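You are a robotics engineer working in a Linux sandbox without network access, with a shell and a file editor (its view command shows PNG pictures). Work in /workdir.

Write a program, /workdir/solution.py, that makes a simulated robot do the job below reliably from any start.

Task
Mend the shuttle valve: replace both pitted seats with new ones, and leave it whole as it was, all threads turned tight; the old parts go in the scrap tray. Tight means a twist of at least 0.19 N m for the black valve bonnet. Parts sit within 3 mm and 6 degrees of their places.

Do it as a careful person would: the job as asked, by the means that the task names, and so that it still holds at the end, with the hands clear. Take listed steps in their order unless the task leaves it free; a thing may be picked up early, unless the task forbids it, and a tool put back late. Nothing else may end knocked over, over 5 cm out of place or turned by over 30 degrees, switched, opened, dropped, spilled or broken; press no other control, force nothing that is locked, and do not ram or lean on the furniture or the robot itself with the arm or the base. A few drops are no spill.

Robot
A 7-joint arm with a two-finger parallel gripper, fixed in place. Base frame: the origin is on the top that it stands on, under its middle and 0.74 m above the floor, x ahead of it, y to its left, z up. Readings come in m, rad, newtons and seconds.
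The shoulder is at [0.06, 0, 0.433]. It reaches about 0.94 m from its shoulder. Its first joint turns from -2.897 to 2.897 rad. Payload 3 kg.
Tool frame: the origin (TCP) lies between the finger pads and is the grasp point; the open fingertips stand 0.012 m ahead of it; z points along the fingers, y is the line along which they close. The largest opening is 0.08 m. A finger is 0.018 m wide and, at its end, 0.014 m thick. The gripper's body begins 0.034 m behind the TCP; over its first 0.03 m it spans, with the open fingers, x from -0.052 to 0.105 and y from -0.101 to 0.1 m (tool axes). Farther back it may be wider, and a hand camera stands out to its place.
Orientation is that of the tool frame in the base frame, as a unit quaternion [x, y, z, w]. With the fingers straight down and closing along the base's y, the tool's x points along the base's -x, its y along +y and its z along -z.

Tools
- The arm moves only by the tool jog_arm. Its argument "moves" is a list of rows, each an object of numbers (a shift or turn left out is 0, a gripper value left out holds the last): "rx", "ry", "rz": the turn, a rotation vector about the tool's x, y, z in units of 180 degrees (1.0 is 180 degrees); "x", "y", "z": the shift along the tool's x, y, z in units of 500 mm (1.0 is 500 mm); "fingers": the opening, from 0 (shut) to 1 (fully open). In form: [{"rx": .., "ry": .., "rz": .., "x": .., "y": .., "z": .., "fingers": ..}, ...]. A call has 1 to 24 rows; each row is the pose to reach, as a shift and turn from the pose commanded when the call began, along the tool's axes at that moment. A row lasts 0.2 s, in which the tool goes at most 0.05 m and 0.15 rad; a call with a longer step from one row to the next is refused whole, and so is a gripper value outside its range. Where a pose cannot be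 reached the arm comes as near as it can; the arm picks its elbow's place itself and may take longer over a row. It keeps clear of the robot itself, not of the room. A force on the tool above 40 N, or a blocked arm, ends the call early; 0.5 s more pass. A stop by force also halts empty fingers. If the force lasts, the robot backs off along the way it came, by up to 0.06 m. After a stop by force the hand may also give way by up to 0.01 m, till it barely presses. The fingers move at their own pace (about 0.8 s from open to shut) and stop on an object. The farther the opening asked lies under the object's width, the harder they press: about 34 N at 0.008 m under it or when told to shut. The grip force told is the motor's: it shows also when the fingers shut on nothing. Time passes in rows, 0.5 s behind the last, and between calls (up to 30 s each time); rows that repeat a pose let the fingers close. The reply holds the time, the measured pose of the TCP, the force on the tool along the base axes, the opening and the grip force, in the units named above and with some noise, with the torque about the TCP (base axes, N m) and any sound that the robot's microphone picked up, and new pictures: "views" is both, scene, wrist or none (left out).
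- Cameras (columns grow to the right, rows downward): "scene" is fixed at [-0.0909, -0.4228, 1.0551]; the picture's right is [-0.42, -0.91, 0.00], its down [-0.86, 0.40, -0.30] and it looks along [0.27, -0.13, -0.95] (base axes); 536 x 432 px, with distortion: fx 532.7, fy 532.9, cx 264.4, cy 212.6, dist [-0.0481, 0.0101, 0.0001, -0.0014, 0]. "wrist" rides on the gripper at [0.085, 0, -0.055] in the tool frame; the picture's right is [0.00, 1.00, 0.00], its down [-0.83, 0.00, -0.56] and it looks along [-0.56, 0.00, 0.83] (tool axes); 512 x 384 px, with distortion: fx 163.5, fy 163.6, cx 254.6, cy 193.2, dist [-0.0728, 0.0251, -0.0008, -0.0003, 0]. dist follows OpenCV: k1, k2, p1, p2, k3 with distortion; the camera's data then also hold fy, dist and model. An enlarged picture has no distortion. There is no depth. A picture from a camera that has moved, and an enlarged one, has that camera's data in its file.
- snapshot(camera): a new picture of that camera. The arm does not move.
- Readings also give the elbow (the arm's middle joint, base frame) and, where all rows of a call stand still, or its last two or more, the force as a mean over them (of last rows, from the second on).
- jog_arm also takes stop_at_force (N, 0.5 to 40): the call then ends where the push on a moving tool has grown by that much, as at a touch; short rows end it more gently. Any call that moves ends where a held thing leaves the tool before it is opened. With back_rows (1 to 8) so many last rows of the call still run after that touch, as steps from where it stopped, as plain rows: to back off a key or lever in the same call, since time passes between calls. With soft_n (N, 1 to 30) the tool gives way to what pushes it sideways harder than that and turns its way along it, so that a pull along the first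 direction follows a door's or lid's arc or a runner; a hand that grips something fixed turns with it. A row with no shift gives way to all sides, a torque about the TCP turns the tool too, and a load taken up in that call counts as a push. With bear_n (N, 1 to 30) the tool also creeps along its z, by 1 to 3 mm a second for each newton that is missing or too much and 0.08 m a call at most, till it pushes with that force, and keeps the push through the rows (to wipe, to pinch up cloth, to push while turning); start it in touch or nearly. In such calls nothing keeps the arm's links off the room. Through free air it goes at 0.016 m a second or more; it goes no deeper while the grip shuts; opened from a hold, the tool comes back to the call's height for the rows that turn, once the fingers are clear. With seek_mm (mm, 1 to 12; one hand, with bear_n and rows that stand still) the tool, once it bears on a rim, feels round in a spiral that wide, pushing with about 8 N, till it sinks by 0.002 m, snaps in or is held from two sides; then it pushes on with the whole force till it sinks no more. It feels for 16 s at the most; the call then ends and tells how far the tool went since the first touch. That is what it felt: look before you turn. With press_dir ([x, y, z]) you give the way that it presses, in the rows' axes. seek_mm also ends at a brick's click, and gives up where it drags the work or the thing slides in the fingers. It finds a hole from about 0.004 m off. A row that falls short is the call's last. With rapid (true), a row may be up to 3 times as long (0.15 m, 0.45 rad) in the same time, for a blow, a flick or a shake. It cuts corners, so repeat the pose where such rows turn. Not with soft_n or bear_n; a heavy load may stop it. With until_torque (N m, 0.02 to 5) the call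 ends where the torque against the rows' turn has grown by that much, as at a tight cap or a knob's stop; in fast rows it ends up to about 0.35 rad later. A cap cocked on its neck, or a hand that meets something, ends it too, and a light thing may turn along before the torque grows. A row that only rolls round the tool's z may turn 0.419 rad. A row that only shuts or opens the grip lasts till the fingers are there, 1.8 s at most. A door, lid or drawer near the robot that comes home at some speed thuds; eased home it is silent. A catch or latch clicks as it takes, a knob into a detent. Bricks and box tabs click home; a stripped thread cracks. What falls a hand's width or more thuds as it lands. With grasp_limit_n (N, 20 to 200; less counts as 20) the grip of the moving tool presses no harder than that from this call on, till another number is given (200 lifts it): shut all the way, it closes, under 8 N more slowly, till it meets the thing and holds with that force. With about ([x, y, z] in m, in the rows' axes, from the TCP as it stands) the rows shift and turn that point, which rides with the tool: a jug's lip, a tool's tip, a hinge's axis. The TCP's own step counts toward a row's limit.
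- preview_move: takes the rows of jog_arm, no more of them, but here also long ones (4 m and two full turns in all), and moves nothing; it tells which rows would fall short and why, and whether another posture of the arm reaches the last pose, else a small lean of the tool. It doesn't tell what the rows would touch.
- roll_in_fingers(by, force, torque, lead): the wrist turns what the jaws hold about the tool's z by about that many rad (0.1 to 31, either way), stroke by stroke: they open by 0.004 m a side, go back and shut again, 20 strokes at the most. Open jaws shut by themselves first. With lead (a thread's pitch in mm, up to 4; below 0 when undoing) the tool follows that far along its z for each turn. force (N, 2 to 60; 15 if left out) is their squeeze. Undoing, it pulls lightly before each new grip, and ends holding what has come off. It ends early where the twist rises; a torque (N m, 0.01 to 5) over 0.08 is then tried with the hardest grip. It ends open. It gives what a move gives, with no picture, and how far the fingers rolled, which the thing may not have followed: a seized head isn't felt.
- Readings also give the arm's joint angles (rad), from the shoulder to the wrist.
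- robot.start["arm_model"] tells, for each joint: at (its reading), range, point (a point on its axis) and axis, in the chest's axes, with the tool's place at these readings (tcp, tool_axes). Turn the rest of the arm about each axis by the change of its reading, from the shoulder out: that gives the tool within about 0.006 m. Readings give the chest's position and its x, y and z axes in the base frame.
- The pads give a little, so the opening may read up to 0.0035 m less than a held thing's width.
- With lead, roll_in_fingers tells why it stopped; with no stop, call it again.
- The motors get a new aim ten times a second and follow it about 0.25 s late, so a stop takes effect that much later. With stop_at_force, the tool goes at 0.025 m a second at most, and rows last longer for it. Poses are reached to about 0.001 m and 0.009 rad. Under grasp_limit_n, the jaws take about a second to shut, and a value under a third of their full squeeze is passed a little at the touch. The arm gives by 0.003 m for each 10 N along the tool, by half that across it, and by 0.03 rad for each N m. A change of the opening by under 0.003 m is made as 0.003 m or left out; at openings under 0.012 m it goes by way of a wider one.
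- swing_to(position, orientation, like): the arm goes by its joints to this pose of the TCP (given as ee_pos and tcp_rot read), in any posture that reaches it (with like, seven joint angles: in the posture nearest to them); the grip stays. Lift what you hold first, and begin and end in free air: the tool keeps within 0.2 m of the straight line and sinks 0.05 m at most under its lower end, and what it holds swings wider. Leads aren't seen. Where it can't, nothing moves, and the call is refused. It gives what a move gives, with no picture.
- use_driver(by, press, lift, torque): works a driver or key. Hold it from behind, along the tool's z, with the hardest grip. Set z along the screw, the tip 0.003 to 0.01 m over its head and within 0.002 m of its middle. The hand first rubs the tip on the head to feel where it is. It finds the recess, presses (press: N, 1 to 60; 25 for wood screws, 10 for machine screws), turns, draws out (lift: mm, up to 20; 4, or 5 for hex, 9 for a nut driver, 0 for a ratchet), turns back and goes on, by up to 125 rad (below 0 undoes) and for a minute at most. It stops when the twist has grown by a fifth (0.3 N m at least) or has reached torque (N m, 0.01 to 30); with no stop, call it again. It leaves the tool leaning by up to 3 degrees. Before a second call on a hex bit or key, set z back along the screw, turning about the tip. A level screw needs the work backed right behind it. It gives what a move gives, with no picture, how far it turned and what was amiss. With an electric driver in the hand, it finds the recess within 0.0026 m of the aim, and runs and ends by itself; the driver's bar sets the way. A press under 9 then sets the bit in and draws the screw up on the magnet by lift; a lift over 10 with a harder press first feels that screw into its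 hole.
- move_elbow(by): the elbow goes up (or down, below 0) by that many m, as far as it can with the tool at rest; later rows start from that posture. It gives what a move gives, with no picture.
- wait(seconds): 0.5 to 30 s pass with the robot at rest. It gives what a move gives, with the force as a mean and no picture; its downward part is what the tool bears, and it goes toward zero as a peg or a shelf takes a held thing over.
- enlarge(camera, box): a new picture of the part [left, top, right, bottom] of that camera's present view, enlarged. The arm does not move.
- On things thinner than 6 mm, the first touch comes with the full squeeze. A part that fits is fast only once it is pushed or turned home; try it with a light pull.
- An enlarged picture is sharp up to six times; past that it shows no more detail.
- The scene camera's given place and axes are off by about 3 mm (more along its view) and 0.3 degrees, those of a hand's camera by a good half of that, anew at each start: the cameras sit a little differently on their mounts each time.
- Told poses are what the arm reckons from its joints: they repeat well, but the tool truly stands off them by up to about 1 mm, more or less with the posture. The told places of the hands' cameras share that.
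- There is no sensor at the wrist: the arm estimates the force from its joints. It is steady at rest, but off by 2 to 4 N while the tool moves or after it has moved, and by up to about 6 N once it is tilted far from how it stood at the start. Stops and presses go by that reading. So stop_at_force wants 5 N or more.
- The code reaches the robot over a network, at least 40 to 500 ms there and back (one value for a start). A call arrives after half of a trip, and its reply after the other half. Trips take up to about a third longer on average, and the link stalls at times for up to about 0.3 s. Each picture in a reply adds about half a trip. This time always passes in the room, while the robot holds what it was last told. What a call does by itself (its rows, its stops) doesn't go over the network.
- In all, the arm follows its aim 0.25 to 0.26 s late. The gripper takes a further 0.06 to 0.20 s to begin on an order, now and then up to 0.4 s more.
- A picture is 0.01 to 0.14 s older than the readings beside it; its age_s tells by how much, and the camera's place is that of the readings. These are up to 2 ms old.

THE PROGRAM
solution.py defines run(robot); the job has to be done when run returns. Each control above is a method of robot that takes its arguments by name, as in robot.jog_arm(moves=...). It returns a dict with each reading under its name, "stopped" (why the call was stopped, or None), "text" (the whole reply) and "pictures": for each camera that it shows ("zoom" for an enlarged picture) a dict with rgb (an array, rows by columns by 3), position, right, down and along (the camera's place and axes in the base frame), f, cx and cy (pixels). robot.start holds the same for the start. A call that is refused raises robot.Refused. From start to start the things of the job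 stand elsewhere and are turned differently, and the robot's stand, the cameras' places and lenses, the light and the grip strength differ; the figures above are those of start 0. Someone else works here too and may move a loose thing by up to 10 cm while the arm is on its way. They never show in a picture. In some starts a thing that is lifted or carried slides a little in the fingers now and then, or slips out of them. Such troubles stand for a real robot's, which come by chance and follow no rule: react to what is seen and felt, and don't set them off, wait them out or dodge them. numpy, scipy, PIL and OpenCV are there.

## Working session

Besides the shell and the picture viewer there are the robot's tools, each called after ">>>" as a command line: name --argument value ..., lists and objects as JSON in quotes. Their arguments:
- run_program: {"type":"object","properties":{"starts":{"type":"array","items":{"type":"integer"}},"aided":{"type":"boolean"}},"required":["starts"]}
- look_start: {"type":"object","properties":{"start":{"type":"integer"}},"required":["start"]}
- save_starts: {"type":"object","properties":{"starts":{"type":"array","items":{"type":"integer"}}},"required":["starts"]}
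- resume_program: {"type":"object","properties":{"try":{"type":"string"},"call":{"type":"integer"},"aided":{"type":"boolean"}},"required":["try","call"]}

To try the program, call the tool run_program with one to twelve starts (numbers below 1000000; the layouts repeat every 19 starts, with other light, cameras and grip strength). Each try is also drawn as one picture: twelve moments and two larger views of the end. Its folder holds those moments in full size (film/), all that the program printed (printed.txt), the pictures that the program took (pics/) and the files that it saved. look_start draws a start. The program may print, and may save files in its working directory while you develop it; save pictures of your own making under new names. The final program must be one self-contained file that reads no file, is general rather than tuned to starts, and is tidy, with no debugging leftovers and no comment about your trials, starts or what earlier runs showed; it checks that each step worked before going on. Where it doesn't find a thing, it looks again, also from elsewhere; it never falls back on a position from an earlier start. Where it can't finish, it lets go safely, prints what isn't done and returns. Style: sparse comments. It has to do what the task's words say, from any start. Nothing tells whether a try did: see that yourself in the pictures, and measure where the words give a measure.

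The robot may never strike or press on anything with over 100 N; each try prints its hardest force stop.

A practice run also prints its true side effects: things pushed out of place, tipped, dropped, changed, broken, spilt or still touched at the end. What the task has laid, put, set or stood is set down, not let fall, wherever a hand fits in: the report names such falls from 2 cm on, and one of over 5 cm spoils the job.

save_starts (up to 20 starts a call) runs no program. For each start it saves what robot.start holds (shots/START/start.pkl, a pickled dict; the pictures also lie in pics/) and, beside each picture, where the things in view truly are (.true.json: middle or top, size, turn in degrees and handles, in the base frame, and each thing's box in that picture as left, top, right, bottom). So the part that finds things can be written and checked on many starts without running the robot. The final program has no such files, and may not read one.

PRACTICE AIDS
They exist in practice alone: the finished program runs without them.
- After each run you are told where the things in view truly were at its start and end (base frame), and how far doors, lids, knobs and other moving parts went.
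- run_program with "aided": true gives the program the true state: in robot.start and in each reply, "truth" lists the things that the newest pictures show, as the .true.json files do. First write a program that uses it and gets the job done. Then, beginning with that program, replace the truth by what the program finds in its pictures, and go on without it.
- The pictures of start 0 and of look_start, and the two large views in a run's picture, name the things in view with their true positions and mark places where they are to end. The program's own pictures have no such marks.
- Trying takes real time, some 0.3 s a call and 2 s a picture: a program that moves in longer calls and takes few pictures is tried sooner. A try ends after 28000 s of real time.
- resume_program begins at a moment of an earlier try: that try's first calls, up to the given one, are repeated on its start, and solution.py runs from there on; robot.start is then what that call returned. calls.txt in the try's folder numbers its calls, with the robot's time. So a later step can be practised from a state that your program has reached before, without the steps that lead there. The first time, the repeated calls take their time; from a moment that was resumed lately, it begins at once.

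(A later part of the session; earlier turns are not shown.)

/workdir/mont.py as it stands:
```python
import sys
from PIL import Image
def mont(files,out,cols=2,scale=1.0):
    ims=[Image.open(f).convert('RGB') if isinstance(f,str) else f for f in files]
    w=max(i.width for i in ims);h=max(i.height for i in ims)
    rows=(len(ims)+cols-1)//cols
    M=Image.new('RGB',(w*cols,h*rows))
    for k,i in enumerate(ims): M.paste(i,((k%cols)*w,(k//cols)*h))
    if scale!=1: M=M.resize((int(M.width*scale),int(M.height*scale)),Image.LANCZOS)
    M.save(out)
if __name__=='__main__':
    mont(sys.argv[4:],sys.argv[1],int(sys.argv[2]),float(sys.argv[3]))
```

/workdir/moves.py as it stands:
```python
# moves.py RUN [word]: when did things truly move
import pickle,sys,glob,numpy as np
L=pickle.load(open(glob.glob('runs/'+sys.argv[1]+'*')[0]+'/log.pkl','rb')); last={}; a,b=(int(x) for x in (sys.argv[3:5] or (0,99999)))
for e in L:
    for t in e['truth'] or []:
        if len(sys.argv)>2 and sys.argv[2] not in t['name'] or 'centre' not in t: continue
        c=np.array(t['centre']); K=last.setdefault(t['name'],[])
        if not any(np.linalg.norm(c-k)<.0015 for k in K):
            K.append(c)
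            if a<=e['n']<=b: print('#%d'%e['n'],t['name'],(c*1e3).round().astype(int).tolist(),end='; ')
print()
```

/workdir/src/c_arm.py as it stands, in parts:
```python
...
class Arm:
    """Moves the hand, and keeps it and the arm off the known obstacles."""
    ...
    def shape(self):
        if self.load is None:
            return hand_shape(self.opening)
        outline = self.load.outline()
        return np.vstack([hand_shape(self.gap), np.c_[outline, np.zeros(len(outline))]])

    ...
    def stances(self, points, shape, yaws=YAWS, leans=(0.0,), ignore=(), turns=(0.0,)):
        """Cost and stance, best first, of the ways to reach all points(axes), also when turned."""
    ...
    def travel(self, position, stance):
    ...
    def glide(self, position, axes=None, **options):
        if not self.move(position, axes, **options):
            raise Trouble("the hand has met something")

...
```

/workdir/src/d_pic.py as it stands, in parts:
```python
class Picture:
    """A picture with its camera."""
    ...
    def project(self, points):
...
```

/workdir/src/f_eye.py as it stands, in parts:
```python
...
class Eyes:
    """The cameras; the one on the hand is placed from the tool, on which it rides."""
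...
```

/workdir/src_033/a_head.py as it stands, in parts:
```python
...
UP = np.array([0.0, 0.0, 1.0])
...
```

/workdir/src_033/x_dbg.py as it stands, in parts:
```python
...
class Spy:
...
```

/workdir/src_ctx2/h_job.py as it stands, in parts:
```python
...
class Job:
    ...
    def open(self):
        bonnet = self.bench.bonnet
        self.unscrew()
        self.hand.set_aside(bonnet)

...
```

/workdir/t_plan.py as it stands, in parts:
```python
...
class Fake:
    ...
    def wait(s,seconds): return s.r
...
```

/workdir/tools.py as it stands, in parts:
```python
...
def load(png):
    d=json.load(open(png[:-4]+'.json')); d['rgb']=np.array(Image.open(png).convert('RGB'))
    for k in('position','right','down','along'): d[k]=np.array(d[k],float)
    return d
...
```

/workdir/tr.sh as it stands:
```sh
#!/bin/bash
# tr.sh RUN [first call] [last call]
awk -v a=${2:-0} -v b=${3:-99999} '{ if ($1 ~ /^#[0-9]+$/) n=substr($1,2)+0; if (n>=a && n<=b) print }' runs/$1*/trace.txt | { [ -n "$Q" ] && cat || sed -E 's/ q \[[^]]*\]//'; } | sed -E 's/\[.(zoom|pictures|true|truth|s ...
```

```bash
cd /workdir && python moves.py 033_start209 pitted; python moves.py 033_start209 shuttle | cut -c1-600;  python moves.py 033_start209 bonnet 60 200| cut -c1-600; W=130 ./tr.sh 033_start209 60 170 | grep -v "wait\|ANY" | cut -c1-130 | head -120; grep -n "def hand_shape" -A16 src/b_kin.py
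```

```text
#75 pitted seat [145, -690, 69]; 
#7 shuttle valve leaflet [489, -419, 133]; #75 brass shuttle [23, -773, 10]; 
#75 black valve bonnet [59, -588, 19]; #75 red bonnet cap [99, -582, 18]; 
 #60 jog_a [0.1451,-0.6906,0.1257] F [0.4,1.3,-1.8] g 0.0359  
 #61 jog_a [0.1457,-0.6898,0.1264] F [1.6,4.3,-1.5] g 0.0359  
 #62 jog_a [0.145,-0.6908,0.1265] F [0.5,0.4,-1.3] g 0.0359  
 #63 jog_a [0.1458,-0.6899,0.1269] F [2.6,5.0,0.7] g 0.0359  
 #64 jog_a [0.1451,-0.6912,0.1271] F [0.0,0.7,-0.9] g 0.0359  
 #65 jog_a [0.1461,-0.6891,0.1273] F [1.4,4.0,-0.3] g 0.0359  
 #66 jog_a [0.145,-0.6909,0.1276] F [-1.8,0.4,-0.9] g 0.0359  
 #67 jog_a [0.1456,-0.69,0.1282] F [2.6,2.6,-1.3] g 0.0359  
 #68 jog_a [0.1453,-0.6906,0.1315] F [-0.3,0.7,-7.2] g 0.0359  
 #69 jog_a [0.145,-0.6905,0.1474] F [-0.8,1.0,-5.5] g 0.0359  
 #70 jog_a [0.1456,-0.6908,0.2035] F [-0.1,-0.4,-3.5] g 0.0 stopped in row 6: the held thing left the tool; the commande 
== withdraw
== doubt 
 #72 jog_a [0.1455,-0.6906,0.2037] F [-0.7,-1.4,-1.8] g 0.08  
== search bonnet
 #73 swing [0.1366,-0.6156,0.3404] F [-0.6,0.3,-1.3] g 0.08  
 match BONNET sup 0.63 foot [16.4,-596.2,18.8] d [-0.4,-0.2,-1.9] tilt 91.9 yaw 9.2 g/b 0.95 
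== inspect bonnet 
 #77 swing [0.099,-0.6235,0.2178] F [0.7,-1.8,0.8] g 0.08  
 #78 swing [0.0628,-0.5893,0.1301] F [1.0,0.2,-1.2] g 0.08  
 match BONNET sup 0.54 foot [15.3,-595.3,20.9] d [-0.1,0.1,-0.4] tilt 92.5 yaw 8.7 g/b 0.95 
== inspect old upper seat 
 #81 swing [0.1478,-0.6898,0.2555] F [-0.5,0.9,-2.7] g 0.08  
 #82 swing [0.1477,-0.6898,0.1959] F [0.4,-0.5,-1.7] g 0.08  
 match SEAT sup 0.25 foot [154.5,-690.0,101.6] d [0.1,-0.3,-0.5] tilt 67.6 yaw 122.8 g/b 1.04 
== search old upper seat
 #85 swing [0.1381,-0.6155,0.3402] F [-0.3,-2.3,-2.6] g 0.08  
 match SEAT sup 0.42 foot [37.8,-764.4,10.3] d [0.4,0.7,0.3] tilt 63.6 yaw -125.7 g/b 1.69 
 match SEAT sup 0.18 foot [132.7,-733.3,24.8] d [1.9,0.0,0.3] tilt 21.0 yaw -131.5 g/b 1.02 
 match SEAT sup 0.43 foot [146.6,-674.8,64.6] d [-4.5,-2.2,-0.6] tilt 45.3 yaw -95.0 g/b 1.20 
 match SEAT sup 0.54 foot [144.8,-677.6,91.1] d [-0.0,0.2,-0.0] tilt 0.0 yaw -0.3 g/b 1.39 
== inspect old upper seat 
 #92 swing [0.1448,-0.6779,0.1932] F [-1.0,-1.1,-1.7] g 0.08  
 match SEAT sup 0.37 foot [144.9,-676.7,92.1] d [1.2,-0.7,-1.5] tilt 25.6 yaw 112.3 g/b 1.48 
 #95 swing [0.1392,-0.6155,0.3391] F [-2.3,0.0,-1.7] g 0.08  
 match SEAT sup 0.42 foot [35.9,-763.8,10.4] d [-0.1,-0.2,-0.0] tilt 67.1 yaw -117.9 g/b 1.69 
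 match SEAT sup 0.40 foot [26.7,-758.2,10.3] d [-4.5,2.1,-0.3] tilt 69.4 yaw -120.5 g/b 1.72 
 match SEAT sup 0.57 foot [139.1,-679.6,64.5] d [-1.2,-3.4,-0.7] tilt 42.9 yaw -53.0 g/b 1.35 
 match SEAT sup 0.48 foot [136.2,-674.9,97.0] d [-0.5,-0.3,-0.6] tilt 22.2 yaw -64.8 g/b 1.23 
 match SEAT sup 0.06 foot [131.3,-711.2,25.1] d [-3.1,-2.9,-0.2] tilt 29.3 yaw -169.1 g/b 1.03 
 match SEAT sup 0.23 foot [145.8,-730.6,22.9] d [3.4,-1.3,0.1] tilt 13.6 yaw 70.4 g/b 1.03 
 match SEAT sup 0.36 foot [139.8,-639.6,19.6] d [-0.0,0.2,0.1] tilt 76.6 yaw -4.9 g/b 1.04 
 match SEAT sup 0.34 foot [161.3,-639.5,19.9] d [0.3,-0.0,0.1] tilt 79.1 yaw -2.9 g/b 0.97 
 match SEAT sup 0.43 foot [147.3,-734.6,18.9] d [-0.0,0.0,-0.4] tilt 74.7 yaw -107.4 g/b 1.02 
 match SEAT sup 0.30 foot [83.8,-603.1,10.8] d [0.8,2.0,-0.0] tilt 81.2 yaw 92.7 g/b 0.95 
 match SEAT sup 0.33 foot [69.2,-591.1,12.6] d [1.0,-1.0,-0.0] tilt 82.9 yaw 99.2 g/b 0.95 
 match SEAT sup 0.18 foot [31.8,-611.9,11.8] d [3.6,0.6,-0.1] tilt 88.1 yaw 99.5 g/b 0.94 
 match SEAT sup 0.15 foot [19.6,-584.1,8.1] d [5.6,0.5,-0.2] tilt 48.6 yaw -3.9 g/b 0.94 
 match SEAT sup 0.26 foot [140.5,-513.4,27.1] d [-0.3,-0.0,-0.1] tilt 73.6 yaw 92.8 g/b 1.07 
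 match SEAT sup 0.03 foot [-253.5,-598.1,8.2] d [-0.0,0.6,0.0] tilt 48.0 yaw 13.2 g/b 1.04 
 match SEAT sup 0.03 foot [-251.7,-601.6,8.0] d [0.2,-4.0,-0.2] tilt 48.4 yaw 19.6 g/b 1.05 
 match SEAT sup 0.36 foot [16.9,-393.6,8.9] d [-0.4,0.5,-0.3] tilt 55.5 yaw -76.2 g/b 1.00 
== inspect old upper seat 
 #115 swing [0.1392,-0.6785,0.2012] F [-0.9,0.5,-0.2] g 0.08  
 match SEAT sup 0.30 foot [131.3,-686.8,97.2] d [0.0,-0.3,-0.2] tilt 26.1 yaw 149.7 g/b 1.38 
 #118 swing [0.139,-0.6148,0.3397] F [0.5,0.3,-1.5] g 0.08  
 match SEAT sup 0.42 foot [28.5,-753.3,9.6] d [-0.3,0.4,0.7] tilt 52.9 yaw -121.5 g/b 1.27 
 match SEAT sup 0.06 foot [118.7,-723.6,20.0] d [1.8,3.3,0.0] tilt 0.0 yaw 0.0 g/b 1.03 
 match SEAT sup 0.43 foot [149.9,-675.0,67.2] d [4.0,-1.7,1.2] tilt 46.2 yaw -93.6 g/b 1.12 
 match SEAT sup 0.53 foot [148.9,-674.0,94.5] d [1.3,-0.0,-1.7] tilt 22.6 yaw -82.9 g/b 1.28 
 match SEAT sup 0.00 foot [123.6,-713.9,20.0] d [-4.2,-4.2,0.0] tilt 0.0 yaw 0.0 g/b 1.03 
 match SEAT sup 0.35 foot [131.0,-643.9,20.3] d [-0.3,0.3,-0.2] tilt 93.0 yaw 7.4 g/b 1.04 
 match SEAT sup 0.43 foot [161.5,-747.7,19.5] d [-0.2,0.0,-0.3] tilt 86.4 yaw -178.6 g/b 1.01 
 match SEAT sup 0.26 foot [98.2,-581.3,-0.0] d [-1.3,0.0,-0.0] tilt 0.0 yaw -1.3 g/b 1.05 
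 match SEAT sup 0.15 foot [-141.8,-587.2,7.8] d [0.0,0.3,-0.1] tilt 46.5 yaw 179.6 g/b 1.05 
 match SEAT sup 0.36 foot [29.7,-597.0,11.7] d [0.2,0.3,-0.4] tilt 80.4 yaw -155.4 g/b 0.93 
 match SEAT sup 0.35 foot [154.4,-522.2,27.6] d [0.5,0.0,0.4] tilt 82.1 yaw -179.7 g/b 1.07 
 match SEAT sup 0.36 foot [9.1,-402.4,9.7] d [4.7,-4.8,-0.7] tilt 67.1 yaw -46.3 g/b 0.99 
 match SEAT sup 0.12 foot [-141.1,-252.2,7.8] d [0.1,-5.2,-0.3] tilt 48.1 yaw 178.7 g/b 1.08 
 match SEAT sup 0.35 foot [290.9,-320.6,14.3] d [-1.1,0.9,-0.1] tilt 78.7 yaw 144.3 g/b 1.11 
 match SEAT sup 0.38 foot [143.1,-284.3,4.6] d [-2.6,4.1,0.3] tilt 21.1 yaw 56.9 g/b 1.00 
 match SEAT sup 0.20 foot [-140.4,-189.8,8.7] d [0.0,4.4,0.4] tilt 49.2 yaw 177.3 g/b 1.08 
 match SEAT sup 0.25 foot [244.2,-241.1,14.8] d [3.4,4.4,0.0] tilt 69.0 yaw 144.2 g/b 1.18 
== inspect old upper seat 
 #138 swing [0.1501,-0.6781,0.1989] F [1.3,0.7,-0.6] g 0.08  
 match SEAT sup 0.40 foot [150.9,-677.5,92.9] d [-0.1,-0.8,-1.5] tilt 25.1 yaw 48.2 g/b 1.50 
== inspect shuttle 
 #141 swing [0.1482,-0.6891,0.1859] F [-0.9,0.4,-1.6] g 0.08  
 match SHUTTLE sup 0.42 foot [146.9,-693.7,70.2] d [0.4,-0.2,-0.3] tilt 24.6 yaw 130.2 g/b 1.67 
== search shuttle
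 #144 swing [0.1392,-0.6152,0.3399] F [-0.4,-1.9,-2.4] g 0.08  
 match SHUTTLE sup 0.70 foot [7.6,-764.3,9.0] d [-0.2,-0.6,-1.1] tilt 90.4 yaw -30.1 g/b 1.95 
== inspect shuttle 
 #148 swing [0.0254,-0.7729,0.1298] F [-0.1,0.6,-0.9] g 0.08  
 match SHUTTLE sup 0.67 foot [6.2,-764.1,9.0] d [-0.0,-0.4,-0.8] tilt 89.6 yaw -29.6 g/b 2.04 
== inspect old lower seat 
 #151 swing [0.1474,-0.6895,0.2201] F [0.0,0.1,0.2] g 0.08  
 #152 swing [0.1482,-0.69,0.16] F [-1.0,0.4,-2.6] g 0.08  
 match SEAT sup 0.67 foot [145.7,-690.1,58.3] d [0.0,-0.1,-0.0] tilt 0.0 yaw -0.1 g/b 1.59 
== pick old upper seat 
 #155 jog_a [0.148,-0.69,0.1599] F [-1.1,0.5,-2.5] g 0.044  
 #156 swing [0.1545,-0.6736,0.1931] F [0.5,-0.2,-1.3] g 0.044  
 match SEAT sup 0.06 foot [137.1,-679.6,92.6] d [-14.9,-1.4,-0.4] tilt 25.0 yaw 66.0 g/b 1.03 
 #159 jog_a [0.1545,-0.6736,0.193] F [0.3,0.1,-1.1] g 0.08  
== search old upper seat
 #160 swing [0.1457,-0.6145,0.3405] F [-0.5,-1.4,-2.6] g 0.08  
 match SEAT sup 0.30 foot [121.0,-729.6,24.5] d [-2.3,2.8,0.1] tilt 21.5 yaw -95.5 g/b 1.00 
 match SEAT sup 0.37 foot [141.8,-740.0,19.2] d [-0.0,0.2,0.5] tilt 69.4 yaw -83.2 g/b 1.02 
 match SEAT sup 0.35 foot [146.7,-674.2,65.3] d [-1.3,-0.4,-0.3] tilt 44.5 yaw -91.8 g/b 1.20 
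 match SEAT sup 0.52 foot [143.5,-668.6,97.9] d [-0.1,0.1,0.7] tilt 22.0 yaw -73.1 g/b 1.25 
 match SEAT sup 0.00 foot [129.7,-698.3,20.0] d [-4.3,-4.3,0.0] tilt 0.0 yaw 0.0 g/b 1.03 
 match SEAT sup 0.52 foot [94.4,-573.6,11.3] d [0.6,-0.7,0.1] tilt 85.3 yaw -81.1 g/b 1.05 
 match SEAT sup 0.38 foot [107.7,-580.9,11.3] d [-0.2,3.1,-0.0] tilt 83.7 yaw -174.0 g/b 1.05 
 match SEAT sup 0.24 foot [34.6,-601.8,11.2] d [-0.0,-0.0,0.0] tilt 75.0 yaw -171.7 g/b 0.94 
 match SEAT sup 0.31 foot [131.6,-521.6,27.7] d [-0.4,0.3,-0.4] tilt 90.5 yaw 1.1 g/b 1.07 
 match SEAT sup 0.41 foot [37.6,-763.8,10.5] d [1.6,-4.1,0.4] tilt 63.6 yaw -125.5 g/b 1.67 
 match SEAT sup 0.01 foot [-188.5,-805.6,11.1] d [-5.3,-2.0,0.3] tilt 69.7 yaw -86.1 g/b 1.06 
 match SEAT sup 0.01 foot [-182.7,-820.8,4.7] d [-0.2,-0.9,0.1] tilt 25.0 yaw 69.8 g/b 1.06 
 match SEAT sup 0.03 foot [-208.5,-551.4,8.0] d [2.8,-4.4,-0.1] tilt 47.7 yaw 19.2 g/b 1.05 
 match SEAT sup 0.26 foot [9.4,-396.9,11.0] d [-0.4,-0.9,0.3] tilt 70.0 yaw -54.0 g/b 0.99 
 match SEAT sup 0.35 foot [290.9,-318.7,15.3] d [0.2,0.5,-0.5] tilt 87.4 yaw 144.3 g/b 1.11 
 match SEAT sup 0.32 foot [144.2,-284.6,4.6] d [-0.7,3.9,0.2] tilt 22.3 yaw 62.7 g/b 0.99 
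 match SEAT sup 0.21 foot [209.0,-262.2,15.5] d [0.7,-4.4,-0.3] tilt 87.8 yaw -24.2 g/b 1.12 
== inspect old upper seat 
94:def hand_shape(opening):
95-    """Points on the gripper in the tool frame, each with the room that it needs."""
96-    side = opening / 2
97-    fingers = [(x, s * (side + y), z, 0.001) for x in (-0.009, 0.009) for s in (-1, 1)
98-               for y, z in ((0, TIP), (0.014, TIP), (0.018, -0.01), (0.03, -0.032))]
99-    body = grid((-0.052, -0.024, 0.004, 0.034), np.linspace(-0.101, 0.101, 11), (-0.034, -0.11), (0.003,))
100-    camera = grid((0.058, 0.082, 0.105), (-0.028, 0, 0.028), (-0.034, -0.085), (0.005,))
101-    wrist = [(0, 0, z, 0.065) for z in (-0.13, -0.19, -0.25)]
102-    return np.vstack([fingers, body, camera, wrist])
103-
104-
```

```bash
cd /workdir && ls runs/033_start209/pics | head -20; python - <<'P'
import pickle,glob,numpy as np
L=pickle.load(open('runs/033_start209/log.pkl','rb'))
for e in L:
    if e['truth'] and e['n']<100:
        print(e['n'],[(t['name'][:14],(np.array(t['centre'])*1e3).round().astype(int).tolist()) for t in e['truth'] if 'centre' in t and ('seat' in t['name'] or 'tray' in t['name'])]) if e['n'] in (7,74,75,86,96) else None
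print([ (e['n'],list(e.keys())) for e in L[73:75]])
P
grep -n "sound\|thud" runs/033_start209/calls.txt | head; sed -n 70,72p runs/033_start209/calls.txt | cut -c1-700
```

```text
000_scene.json
000_scene.png
000_wrist.json
000_wrist.png
003_wrist.json
003_wrist.png
004_zoom.json
004_zoom.png
008_wrist.json
008_wrist.png
012_wrist.json
012_wrist.png
013_zoom.json
013_zoom.png
014_zoom.json
014_zoom.png
018_wrist.json
018_wrist.png
019_zoom.json
019_zoom.png
7 [('new seat', [20, -413, 11]), ('new seat', [147, -275, 11])]
75 [('new seat', [20, -413, 11]), ('new seat', [147, -275, 11]), ('pitted seat', [145, -690, 69])]
[(165, ['n', 'tag', 'cam', 'zoom', 'pic', 'truth', 'reading', 'fits']), (166, ['n', 'tag', 'cam', 'zoom', 'pic', 'truth', 'reading', 'fits'])]
70 171.8 s jog_arm
71 173.1 s wait
72 175.0 s jog_arm
```

View /workdir/runs/033_start209/film.png

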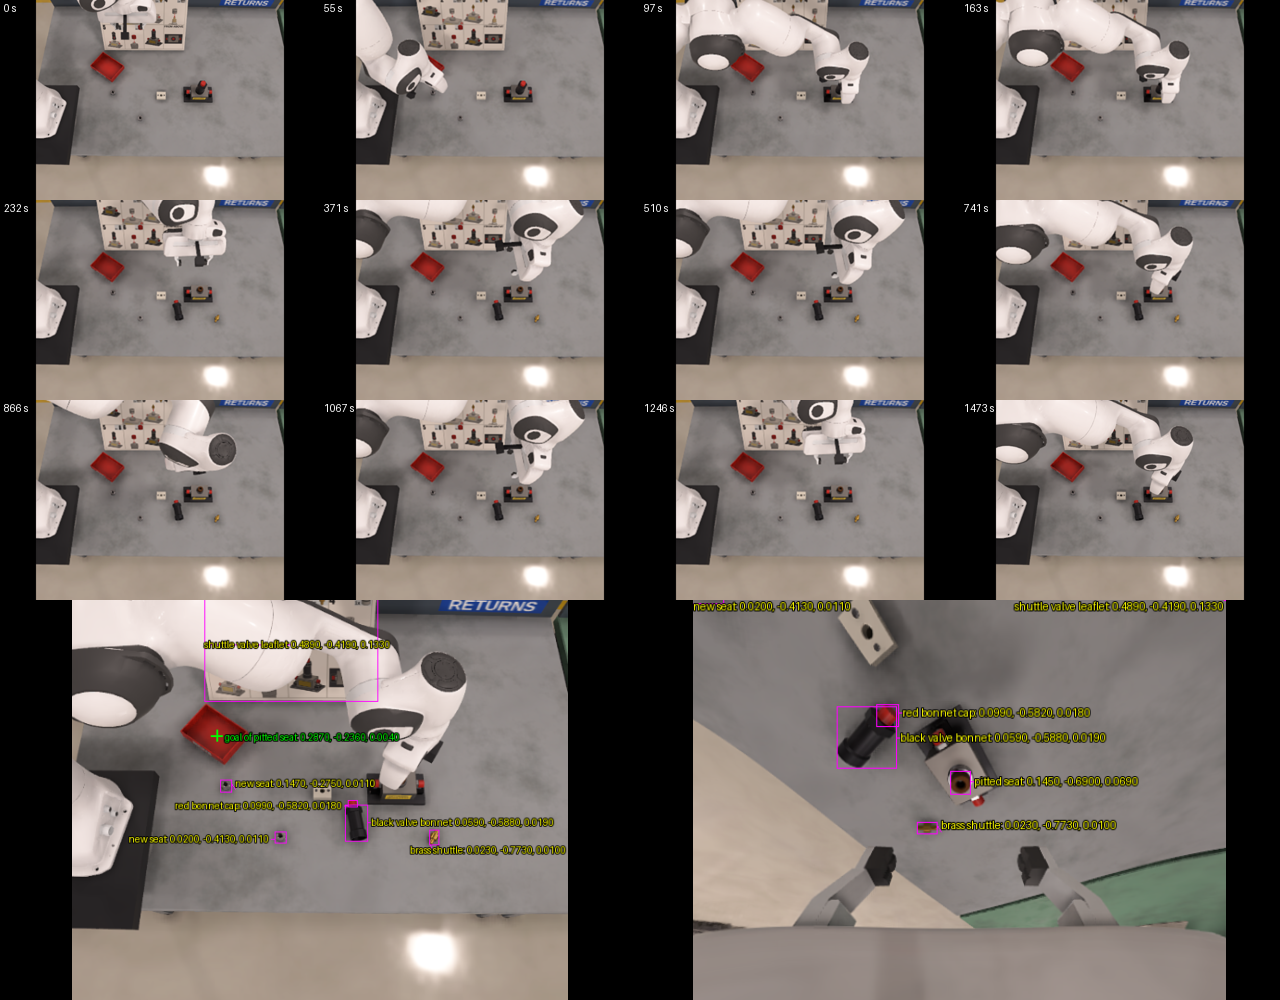

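```bash
cd /workdir && cat runs/033_start209/printed.txt | cut -c1-400; ls runs/033_start209/film; python - <<'P'
import pickle,glob,numpy as np
L=pickle.load(open('runs/033_start209/log.pkl','rb'))
S=set()
for e in L:
    for t in e['truth'] or []:
        if 'pitted' in t['name']: S.add(str(t)[:200])
print(list(S)[:5])
for e in L:
    if e['n'] in (70,71,72) and e['reading']: print(e['n'], {k:v for k,v in e['reading'].items() if k in('text','sound')})
P
grep -n "^ *#7[012] " runs/033_start209/trace.txt | cut -c1-600
```

```text
found bonnet [61.0, -588.0, 19.0] tilt 92 # 80
found old upper seat [154.0, -674.0, 103.0] tilt 25 # 140
found shuttle [23.0, -773.0, 10.0] tilt 90 # 150
found old upper seat [142.0, -667.0, 109.0] tilt 47 # 228
found old upper seat [154.0, -674.0, 103.0] tilt 24 # 302
found old upper seat [156.0, -673.0, 107.0] tilt 28 # 379
found old upper seat [155.0, -674.0, 103.0] tilt 24 # 453
found old upper seat [142.0, -668.0, 108.0] tilt 28 # 527
found old upper seat [155.0, -675.0, 102.0] tilt 25 # 601
found old upper seat [157.0, -671.0, 109.0] tilt 46 # 678
!! pick old upper seat the hand cannot get at the old upper seat # 678
!! pick old upper seat the hand cannot get at the old upper seat # 684
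!! pick old upper seat the hand cannot get at the old upper seat # 690
found old upper seat [154.0, -675.0, 103.0] tilt 24 # 766
!! pick old upper seat the hand cannot get at the old upper seat # 766
Not done, from putting the old upper seat in the tray on: the hand cannot get at the old upper seat.
00_0s.png
01_55s.png
02_97s.png
03_163s.png
04_232s.png
05_371s.png
06_510s.png
07_741s.png
08_866s.png
09_1067s.png
10_1246s.png
11_1473s.png
["{'name': 'pitted seat', 'centre': [0.145, -0.69, 0.069], 'size': [0.024, 0.024, 0.022], 'yaw': -62.0, 'tilt': 0, 'foot_top_z': [0.058, 0.08]}"]
79:  #70 jog_a t 171.8 [0.1456, -0.6908, 0.2035] F [-0.1, -0.4, -3.5] Mz -0.15 g 0.0 q [-1.72, 0.76, 0.33, 1.59, -0.3, 0.84, -1.8] stopped in row 6: the held thing left the tool; the commande 
80:  #71 wait t 173.1 [0.1455, -0.6906, 0.2038] F [-0.7, -1.4, -1.9] Mz -0.13 g 0.0 q [-1.72, 0.76, 0.33, 1.59, -0.3, 0.84, -1.8]  
83:  #72 jog_a t 175.0 [0.1455, -0.6906, 0.2037] F [-0.7, -1.4, -1.8] Mz -0.12 g 0.08 q [-1.72, 0.76, 0.33, 1.59, -0.3, 0.84, -1.8]  
```

```bash
cd /workdir && cat > solution.py <<'P'
def run(robot):
    r = robot.snapshot(camera="scene")
    print([(t["name"], t.get("centre")) for t in r.get("truth") or []])
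    r = robot.wait(seconds=1)
    print(r["text"][:600])
P
```

```text
(no output)
```

>>> resume_program --try "033_start209" --call 73 --aided true

```text
start 209: the program ran to its end; ended at 181 s after 2 calls; force stops 0; side effects: none; picture: runs/034_start209/film.png
truly, at the start (base frame, m): new seat middle [0.02, -0.413, 0.011], turned -48.0 degrees; new seat middle [0.147, -0.275, 0.011], turned 82.0 degrees; black valve bonnet middle [0.145, -0.69, 0.099], turned -90.0 degrees; red bonnet cap middle [0.145, -0.69, 0.139], turned -90.0 degrees; scrap tray top [0.287, -0.236, 0.004], turned -125.0 degrees; shuttle valve leaflet middle [0.489, -0.419, 0.133], turned -90.0 degrees; scrap tray middle [0.287, -0.236, 0.014], turned -125.0 degrees
truly, at the end (base frame, m): new seat middle [0.02, -0.413, 0.011], turned -48.0 degrees; brass shuttle middle [0.023, -0.773, 0.01], turned 60.0 degrees; new seat middle [0.147, -0.275, 0.011], turned 82.0 degrees; black valve bonnet middle [0.059, -0.588, 0.019], turned 102.0 degrees; red bonnet cap middle [0.099, -0.582, 0.018], turned 102.0 degrees; pitted seat middle [0.145, -0.69, 0.069], turned -62.0 degrees; scrap tray top [0.287, -0.236, 0.004], turned -125.0 degrees
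[('new seat', [0.02, -0.413, 0.011]), ('brass shuttle', [0.023, -0.773, 0.01]), ('new seat', [0.147, -0.275, 0.011]), ('black valve bonnet', [0.059, -0.588, 0.019]), ('red bonnet cap', [0.099, -0.582, 0.018]), ('pitted seat', [0.145, -0.69, 0.069]), ('scrap tray', None)]
time_s: 180.8
ee_pos: [0.1362, -0.6155, 0.3407]
tcp_rot: [0.646, 0.73, 0.147, -0.166]
force: [-0.7, 0.3, -1.6]
mean force: [-0.58, 0.3, -1.39]
moment: [0.14, -0.06, -0.08]
finger_gap: 0.08
grasp_force: 0.1
joint angles: [-1.445, 0.6, -0.005, 1.393, 0.003, 1.595, 0.0]
elbow: [0.0912, -0.2451, 0.6472]
chest position: [-0.0002, -0.0002, 0.433]
chest axes: [[1.0, 0.0, 0.0], [0.0, 1.0, 0.0], [0.0, 0.0, 1.0]]
```

```bash
cd /workdir && cat src/x_probe.py src/x_run.py src/x_dbg.py src/x_inject.py; cat src/d_pic.py | sed -n 95,267p
```

```text
def run(robot):
    robot=Spy(robot); arm=Arm(robot); k=arm.kin
    V=np.array([0.152,-0.286,0]); az=k.azimuth(V)
    def sw(P,yaw,swv):
        q7=wrap(az-yaw+math.pi+swv+0.8)-0.8; R=tool_axes(yaw); q=k.inverse(P,R,q7)
        if q is None: print('noik',P[2],round(yaw,2),swv); return False
        try:
            r=robot.swing_to(position=P.tolist(),orientation=Rotation.from_matrix(R).as_quat().tolist(),like=q.tolist()); res=np.round(r['joint angles'],2); 
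        except robot.Refused as e: res=str(e)
        print(np.round(P,2),round(wrap(yaw-az),2),swv,q.round(2),res)
        return not isinstance(res,str)
    home=lambda: sw(V*1.3+[0,0,0.33],az+math.pi,0)
    for swv in (0,0.3,0.5,0.75,-0.5):
        for dy in (math.pi,math.pi/2,0.3):
            for z in (0.2,):
                home()
                sw(flat(V,z),az+dy,swv)
_NAMES={id(v):k for k,v in list(globals().items()) if isinstance(v,Part)}
_match=match; _SPY=[]
def match(picture,guesses,reach,freedoms,screens=(),**k):
    r=_match(picture,guesses,reach,freedoms,screens,**k); g=guesses[len(guesses)//2]
    m=silhouette(picture,r.outline(),0); c=picture.rgb[m].T+8
    say('     match',_NAMES.get(id(g.part)),'sup %.2f'%r.support,'foot',(r.foot*1e3).round(1).tolist(),'d',((r.middle-g.middle)*1e3).round(1).tolist(),'tilt %.1f yaw %.1f'%(math.degrees(r.tilt),math.degrees(r.yaw)),'g/b %.2f'%(np.median(c[1]/c[2]) if m.any() else 0),'ANY' if len(guesses)>30 else '')
    if _SPY and _SPY[0].log: _SPY[0].log[-1].setdefault('fits',[]).append(dict(part=_NAMES.get(id(g.part)),foot=r.foot,axes=r.axes,support=r.support,guess=(g.foot,g.axes),cam=picture.position,cam_axes=picture.axes,pts=r.edges(picture,screens).points,screens=[(_NAMES.get(id(s.part)),s.foot,s.axes) for s in screens],n=len(guesses),reach=reach))
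    return r
def _wrap(cls,name,loud=False):
    f=getattr(cls,name)
    def g(self,*a,**k):
        say('==',name,*[getattr(x,'name','') for x in a])
        try:
            r=f(self,*a,**k)
            if name in('is_bare','calibrate'): say('   ->',r)
            if name=='search' and _SPY[0].last['time_s']>100: p=r; print('found',a[0].name,(p.middle*1e3).round().tolist(),'tilt',round(math.degrees(p.tilt)),'#',_SPY[0].n)
            return r
        except Trouble as e:
            if not getattr(e,'told',0): say('!!',name,e); print('!!',name,*[getattr(x,'name','') for x in a][:1],e,'#',_SPY[0].n); e.told=1
            raise
    setattr(cls,name,g)
for _n in 'pick insert let_go lower discard set_aside withdraw'.split(): _wrap(Hand,_n)
for _n in 'reach unscrew screw_down'.split(): _wrap(Spanner,_n)
for _n in 'survey search inspect doubt find_fixture is_bare'.split(): _wrap(Bench,_n)
_wrap(Eyes,'calibrate')
_fl=fit_leaflet
def fit_leaflet(v,g):
    r=_fl(v,g); say('   leaflet %.2f'%r[0],r[1].round(3),round(math.degrees(r[2]))); return r
_run=run
def run(robot):
    robot=Spy(robot); _SPY[:]=[robot]
    try: _run(robot)
    finally: robot.save()
import pickle
_LOG=open('trace.txt','w')
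def say(*a): print(*a,file=_LOG,flush=True)
class Spy:
    def __init__(s, robot):
        s._r = robot; s.start = robot.start; s.Refused = robot.Refused; s.log = []; s.tag=''; s.last=robot.start; s.n=0
        s.things = robot.start.get('truth')
    def __getattr__(s, name):
        def f(**kw):
            try: r = getattr(s._r, name)(**kw)
            except s.Refused as e:
                say('   REFUSED', name, e); raise
            s.n+=1
            if r.get('truth') is not None and r.get('pictures'): s.things = r['truth']
            if 'ee_pos' in r:
                s.last=r
                extra=[l[:110] for l in r['text'].split('\n') if not l.startswith(('time_s','ee_pos','tcp_rot','force:','moment:','finger_gap','grasp_force','joint angles','elbow','chest','joints allow','mean','stopped','stops so far'))]
                say('  #%d'%s.n,name[:5],'t',r['time_s'],r['ee_pos'],'F',r['force'],'Mz',r['moment'][2],'g',r['finger_gap'],'q',np.round(r['joint angles'],2).tolist(),(r['stopped'] or '')[:60],extra or '')
            for k,p in (r.get('pictures') or {}).items():
                p=dict(p); p['rgb']=cv2.imencode('.png',p['rgb'])[1]
                s.log.append(dict(n=s.n,tag=s.tag,cam=kw.get('camera',k),zoom=k=='zoom',pic=p,truth=r.get('truth'),reading={a:s.last[a] for a in('ee_pos','tcp_rot','finger_gap','joint angles','time_s')}))
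            return r
        return f
    def save(s): pickle.dump(s.log,open('log.pkl','wb'))
import zlib
_PLAN={}
_VICTIMS=[('bonnet',1),('bonnet',2),('shuttle',1),('shuttle',2)]
_carry=Hand.carry
def _drop(self,tilt):
    arm=self.arm; rng=_PLAN['rng']; a=rng.uniform(0,6.28)
    for k in range(8):
        ax=Rotation.from_rotvec(tilt*rot_z(a+k*.8)[:,0]).as_matrix()@arm.aim_axes
        q=arm.kin.inverse(arm.aim,ax,arm.joints[6],arm.joints)
        if q is not None and arm.kin.margin(q)>.1 and arm.distances([q],arm.shape()).min()>.01: break
    else: ax=arm.aim_axes
    old=arm.aim_axes; arm.glide(arm.aim,ax); load,arm.load=arm.load,None
    arm.fingers(min(arm.gap+.02,.08)); arm.glide(arm.aim,old); arm.fingers(0.0); arm.load=load
    print('INJECT',self.holding.name,(arm.position*1e3).round().tolist(),'#',_SPY[0].n); arm.check_load()
def carry(self,point,stance):
    rng=_PLAN['rng']; name=self.holding.name; key=(name,1+(_PLAN['job'].task.startswith('fitting')))
    if key in _PLAN['drops']:
        _PLAN['drops'].remove(key); share=rng.choice([0.0,rng.uniform(.2,.8),rng.uniform(.2,.8),1.0])
        arm=self.arm; a=arm.aim; b=above(self.hand_place(point,stance.axes),point[2]); p=a+share*(b-a)
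        if share==1: _carry(self,point,stance)
        elif share:
            w=arm.stances(lambda axes:[p],arm.shape(),leans=(0,.3))
            if w: arm.travel(p,w[0][1])
        _drop(self,rng.uniform(.25,.5)+.2*(name=='bonnet'))
    _carry(self,point,stance)
Hand.carry=carry
_init=Job.__init__
def init(self,robot):
    _init(self,robot); rng=np.random.default_rng(zlib.crc32(np.ascontiguousarray(robot.start['pictures']['scene']['rgb']).tobytes()))
    _PLAN.update(rng=rng,job=self,drops=[('bonnet',int(rng.integers(1,3))),[('shuttle',1),('shuttle',2),('old upper seat',1),('old lower seat',1),('new lower seat',2),('new upper seat',2)][rng.integers(6)]])
Job.__init__=init
        amounts, start, tangents = np.zeros(len(freedoms)), self.points, self.tangents
        if len(start) < 12:
            return np.zeros(3), np.eye(3), 0.0
        edge_map = self.picture.edge_map(1.2)
        for reach in np.linspace(5, 2, rounds):
            offsets, weights = self.offsets(edge_map, reach)
            weights = weights / (1 + (offsets / (0.4 * reach)) ** 2) ** 2
            drift = freedoms[:, None, :3] + np.cross(freedoms[:, None, 3:], self.points - pivot)
            moved = self.picture.project(self.points + 0.01 * drift) - self.picture.project(self.points)
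            slope = (100 * moved * self.normals()).sum(-1)
            weighted = slope * weights * 40 / len(weights)
            amounts += np.linalg.solve(weighted @ slope.T + np.eye(len(amounts)), weighted @ offsets - amounts)
            shift, spin = np.split(amounts @ freedoms, 2)
            turn = Rotation.from_rotvec(spin).as_matrix()
            self.points, self.tangents = (start - pivot) @ turn.T + pivot + shift, tangents @ turn.T
        offsets, weights = self.offsets(edge_map, 2)
        return shift, turn, weights[np.abs(offsets) < 1.3].sum() / self.count


def shifting(*vectors):
    return [np.r_[v, 0, 0, 0] for v in vectors]


def turning(*vectors):
    return [np.r_[0, 0, 0, v] for v in vectors]


def segments(pairs, spacing=0.001):
    points, tangents = [], []
    for a, b in np.array(pairs, float):
        count = max(2, int(np.linalg.norm(b - a) / spacing))
        points.append(a + (np.arange(count)[:, None] + 0.5) / count * (b - a))
        tangents.append(np.tile(unit(b - a), (count, 1)))
    return np.vstack(points), np.vstack(tangents)


class Part:
    """A shape in mm: round profiles of (radius, height) pairs from its foot up, and upright prisms."""

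    def __init__(self, outer=(), inner=(), bands=(), prisms=(), enough=0.4):
        self.outer, self.inner, bands = (np.array(p, float).reshape(-1, 2) / 1000 for p in (outer, inner, bands))
        self.circles = np.vstack([self.outer, self.inner, bands])
        self.prisms = [(np.array(corners, float) / 1000, low / 1000, high / 1000) for corners, low, high in prisms]
        self.lines = []
        for corners, low, high in self.prisms:
            for a, b in zip(corners, np.roll(corners, -1, 0)):
                self.lines += [(flat(a, low), flat(b, low)), (flat(a, high), flat(b, high)),
                               (flat(a, low), flat(a, high))]
        self.hull = np.vstack([ring(r, z, 12) for r, z in self.outer] + self.lines)
        self.radius, self.height = np.linalg.norm(self.hull[:, :2], axis=1).max(), self.hull[:, 2].max()
        self.size, self.enough = max(self.radius, self.height / 2.2), enough

    def covers(self, points, skin=1e-4):
        radius, z = np.linalg.norm(points[..., :2], axis=-1), points[..., 2]
        solid = np.zeros(z.shape, bool)
        if len(self.outer):
            solid = (radius < np.interp(z, *self.outer.T[::-1], 0, 0) - skin) & (z < self.height - skin)
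        for corners, low, high in self.prisms:
            inward = unit(np.roll(corners, -1, 0) - corners)[:, ::-1] * (-1, 1)
            depth = (points[..., :2] @ inward.T - (corners * inward).sum(1)).min(-1)
            solid |= (depth > skin) & (z > low + skin) & (z < high - skin)
        if len(self.inner):
            solid &= radius > np.interp(z, *self.inner.T[::-1], 0) + skin
        return solid


class Pose:
    """Where a part is: the middle of its foot and its axes, with the share of its edges that was seen."""

    def __init__(self, part, foot, axes=np.eye(3), support=0.0):
        self.part, self.foot, self.axes, self.support = part, np.array(foot, float), axes, support
        self.axis = axes[:, 2]
        self.middle, self.top = self.at(part.height / 2), self.at(part.height)
        self.tilt = math.acos(np.clip(self.axis[2], -1, 1))
        self.askew, self.lying = self.tilt > 0.1, self.tilt > 0.75
        self.yaw = math.atan2(*axes[1::-1, 2 if self.askew else 0])

    def at(self, height):
        return self.foot + height * self.axis

    def world(self, points):
        return np.asarray(points) @ self.axes.T + self.foot

    def local(self, points):
        return (points - self.foot) @ self.axes

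    def moved(self, shift, turn=np.eye(3), pivot=0.0):
        return Pose(self.part, turn @ (self.foot - pivot) + pivot + shift, turn @ self.axes, self.support)

    def turned(self, angle):
        return self.moved(0.0, rot_z(angle), self.middle)

    def flipped(self):
        return Pose(self.part, self.top, self.axes * (-1, 1, -1), self.support)

    def outline(self):
        return self.world(self.part.hull)

    @property
    def base(self):
        """The point under the middle that is level with the lowest edge."""
        return flat(self.middle, self.outline()[:, 2].min())

    @property
    def sure(self):
        return self.support > self.part.enough - 0.07 * self.askew

    @property
    def peak(self):
        return self.outline()[:, 2].max()

    def edges(self, picture, screens=(), spacing=0.001):
        """The rims, flanks and ridges that the camera sees past the part itself and the screens."""
        part, lines = self.part, list(self.part.lines)
        x, y, _ = self.local(picture.position)
        for (r0, z0), (r1, z1) in zip(part.outer, part.outer[1:]):
            for side in (-1, 1) if r0 == r1 and math.hypot(x, y) > 1.2 * r0 else ():
                spoke = rot_z(math.atan2(y, x) + side * math.acos(r0 / math.hypot(x, y)))[:, 0] * r0
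                lines.append((flat(spoke, z0), flat(spoke, z1)))
        pieces = [segments(lines, spacing)] if lines else []
        for radius, z in part.circles:
            rim = ring(radius, z, max(12, int(math.tau * radius / spacing)))
            pieces.append((rim, unit(np.cross(UP, rim))))
        points, tangents = (np.vstack(column) for column in zip(*pieces))
        points, tangents = self.world(points), tangents @ self.axes.T
        facing = np.flatnonzero(unscreened(picture, points, [self]))
        _, distinct = np.unique(picture.project(points[facing]) // 2.5 @ (1, 1e4), return_index=True)
        points, tangents = points[facing[distinct]], tangents[facing[distinct]]
        seen = unscreened(picture, points, screens)
        return Edges(picture, points[seen], tangents[seen], len(points) / 2)


def resting(part, point, yaw=0.0, tilt=0.0):
    """The part on a level face, its middle over that point of the face."""
    pose = Pose(part, np.zeros(3), rot_z(yaw) @ rot_y(tilt) @ rot_z(math.pi / 2 * (tilt > 0)))
    return pose.moved(point - pose.base)


def unscreened(picture, points, screens):
    sights = picture.position - points
    depths = np.geomspace(0.0005, np.linalg.norm(sights, axis=1).min(), 70)
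    return ~buried(points[:, None] + unit(sights)[:, None] * depths[:, None], screens).any(1)


def buried(points, poses, skin=1e-4):
    inside = np.zeros(points.shape[:-1], bool)
    for pose in poses:
        inside |= pose.part.covers(pose.local(points), skin)
    return inside


def match(picture, guesses, reach, freedoms, screens=(), ways=np.eye(3)[:2], keep=3, taken=None):
    """The pose that fits best: each guess is shifted along the ways, not into taken places, and the best settle."""
    pixel = 1 / picture.scale(guesses[0].middle)
    step = max(2 * pixel, 0.0005, np.max(reach) / 16)
    spacing = max(3 * pixel, 0.001, guesses[0].part.radius / 25)
    shifts = grid(*[span(r, step) for r in np.broadcast_to(reach, len(ways))]) @ np.array(ways)
    edge_map, ranked = picture.edge_map(max(0.6 * step / pixel, 1.2)), []
    for guess in guesses:
        scores = guess.edges(picture, screens, 1.5 * spacing).scores(edge_map, shifts)
        if taken:
            scores[taken(guess.middle + shifts)] = 0
        ranked.append((scores.max(), guess.moved(shifts[scores.argmax()])))
    settled = []
    for _, pose in sorted(ranked, key=lambda item: -item[0])[:keep]:
        shift, turn, pose.support = pose.edges(picture, screens, spacing).refine(pose.middle, freedoms)
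        settled.append(pose.moved(shift, turn, pose.middle))
    return max(settled, key=lambda pose: pose.support)


ON_LEVEL = shifting(*np.diag([0.003, 0.003, 0.0005])) + turning(0.05 * UP)

ANY_WAY = shifting(*np.eye(3) * 0.004) + turning(*np.eye(3) * 0.1)
```

```bash
cd /workdir && cat > src/x_peek.py <<'P'
def run(robot):
    robot=Spy(robot); arm=Arm(robot); eyes=Eyes.__new__(Eyes)
    mouth=np.array([.0153,-.5953,.02])
    for k,(P,yaw,lean) in enumerate([(np.array([0.0,-.597,.075]),math.radians(189),0.0),(np.array([-0.02,-.6,.06]),math.radians(189),0.4)]):
        w=arm.stances(lambda axes:[P],arm.shape(),[yaw],(lean,))
        print(len(w))
        if w:
            arm.travel(P+.1*UP,w[0][1]); arm.glide(P)
            r=robot.snapshot(camera='wrist'); print([(t['name'],t.get('centre'),t.get('tilt')) for t in r['truth']])
            p=Picture(r['pictures']['wrist']); c=p.project(mouth)
            robot.enlarge(camera='wrist',box=[int(c[0]-60),int(c[1]-45),int(c[0]+60),int(c[1]+45)])
P
python - <<'P'
import glob
L=sorted(glob.glob('src/[a-w]_*.py'))+['src/x_dbg.py','src/x_peek.py']
open('solution.py','w').write('\n\n\n'.join(open(f).read().strip('\n') for f in L)+'\n')
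P
sed -n 1,30p src/b_kin.py
```

```text
class Kinematics:
    """The arm as a chain of turns about z, y, z, y, z, y, z."""

    def __init__(self, start):
        model = start["arm_model"]
        points = np.array(model["point"] + [model["tcp"]]) + start["chest position"]
        frames = self.frames(np.array(model["at"]))
        self.shoulder = points[0]
        self.links = [f.T @ d for f, d in zip(frames, np.diff(points, axis=0))]
        self.low, self.high = np.array(model["range"]).T

    @staticmethod
    def frames(q):
        turns = [(rot_y if i % 2 else rot_z)(q[..., i]) for i in range(7)]
        return list(itertools.accumulate(turns, np.matmul))

    def forward(self, q):
        """The places of the joints and of the TCP, and the joints' frames."""
        frames = self.frames(q)
        steps = [f @ link for f, link in zip(frames, self.links)]
        return list(itertools.accumulate(steps, initial=self.shoulder + 0 * steps[0])), frames

    def margin(self, q):
        return np.minimum(q - self.low, self.high - q).min(-1)

    def azimuth(self, point):
        return math.atan2(point[1] - self.shoulder[1], point[0] - self.shoulder[0])

    def stretch(self, points):
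        """How far the points lie outside the ring in which the arm works at ease."""
```

>>> resume_program --try "033_start209" --call 73 --aided true

```text
start 209: the program ran to its end; ended at 192 s after 10 calls; force stops 0; side effects: none; picture: runs/035_start209/film.png
truly, at the start (base frame, m): new seat middle [0.02, -0.413, 0.011], turned -48.0 degrees; new seat middle [0.147, -0.275, 0.011], turned 82.0 degrees; black valve bonnet middle [0.145, -0.69, 0.099], turned -90.0 degrees; red bonnet cap middle [0.145, -0.69, 0.139], turned -90.0 degrees; scrap tray top [0.287, -0.236, 0.004], turned -125.0 degrees; shuttle valve leaflet middle [0.489, -0.419, 0.133], turned -90.0 degrees; scrap tray middle [0.287, -0.236, 0.014], turned -125.0 degrees
truly, at the end (base frame, m): new seat middle [0.02, -0.413, 0.011], turned -48.0 degrees; brass shuttle middle [0.023, -0.773, 0.01], turned 60.0 degrees; new seat middle [0.147, -0.275, 0.011], turned 82.0 degrees; black valve bonnet middle [0.059, -0.588, 0.019], turned 102.0 degrees; pitted seat middle [0.145, -0.69, 0.069], turned -62.0 degrees
1
[('new seat', [0.02, -0.413, 0.011], 0), ('brass shuttle', [0.023, -0.773, 0.01], 90), ('new seat', [0.147, -0.275, 0.011], 0), ('black valve bonnet', [0.059, -0.588, 0.019], 92), ('red bonnet cap', [0.099, -0.582, 0.018], 92), ('pitted seat', [0.145, -0.69, 0.069], 0), ('scrap tray', None, None)]
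4
[('new seat', [0.02, -0.413, 0.011], 0), ('brass shuttle', [0.023, -0.773, 0.01], 90), ('new seat', [0.147, -0.275, 0.011], 0), ('black valve bonnet', [0.059, -0.588, 0.019], 92), ('red bonnet cap', [0.099, -0.582, 0.018], 92), ('pitted seat', [0.145, -0.69, 0.069], 0), ('scrap tray', None, None)]
```

```bash
cd /workdir && ls runs/035_start209/pics; python mont.py v/a.png 2 1 runs/035_start209/pics/*wrist.png runs/035_start209/pics/*zoom.png 2>&1 | tail -2
```

```text
103_wrist.json
103_wrist.png
104_zoom.json
104_zoom.png
108_wrist.json
108_wrist.png
109_zoom.json
109_zoom.png
```

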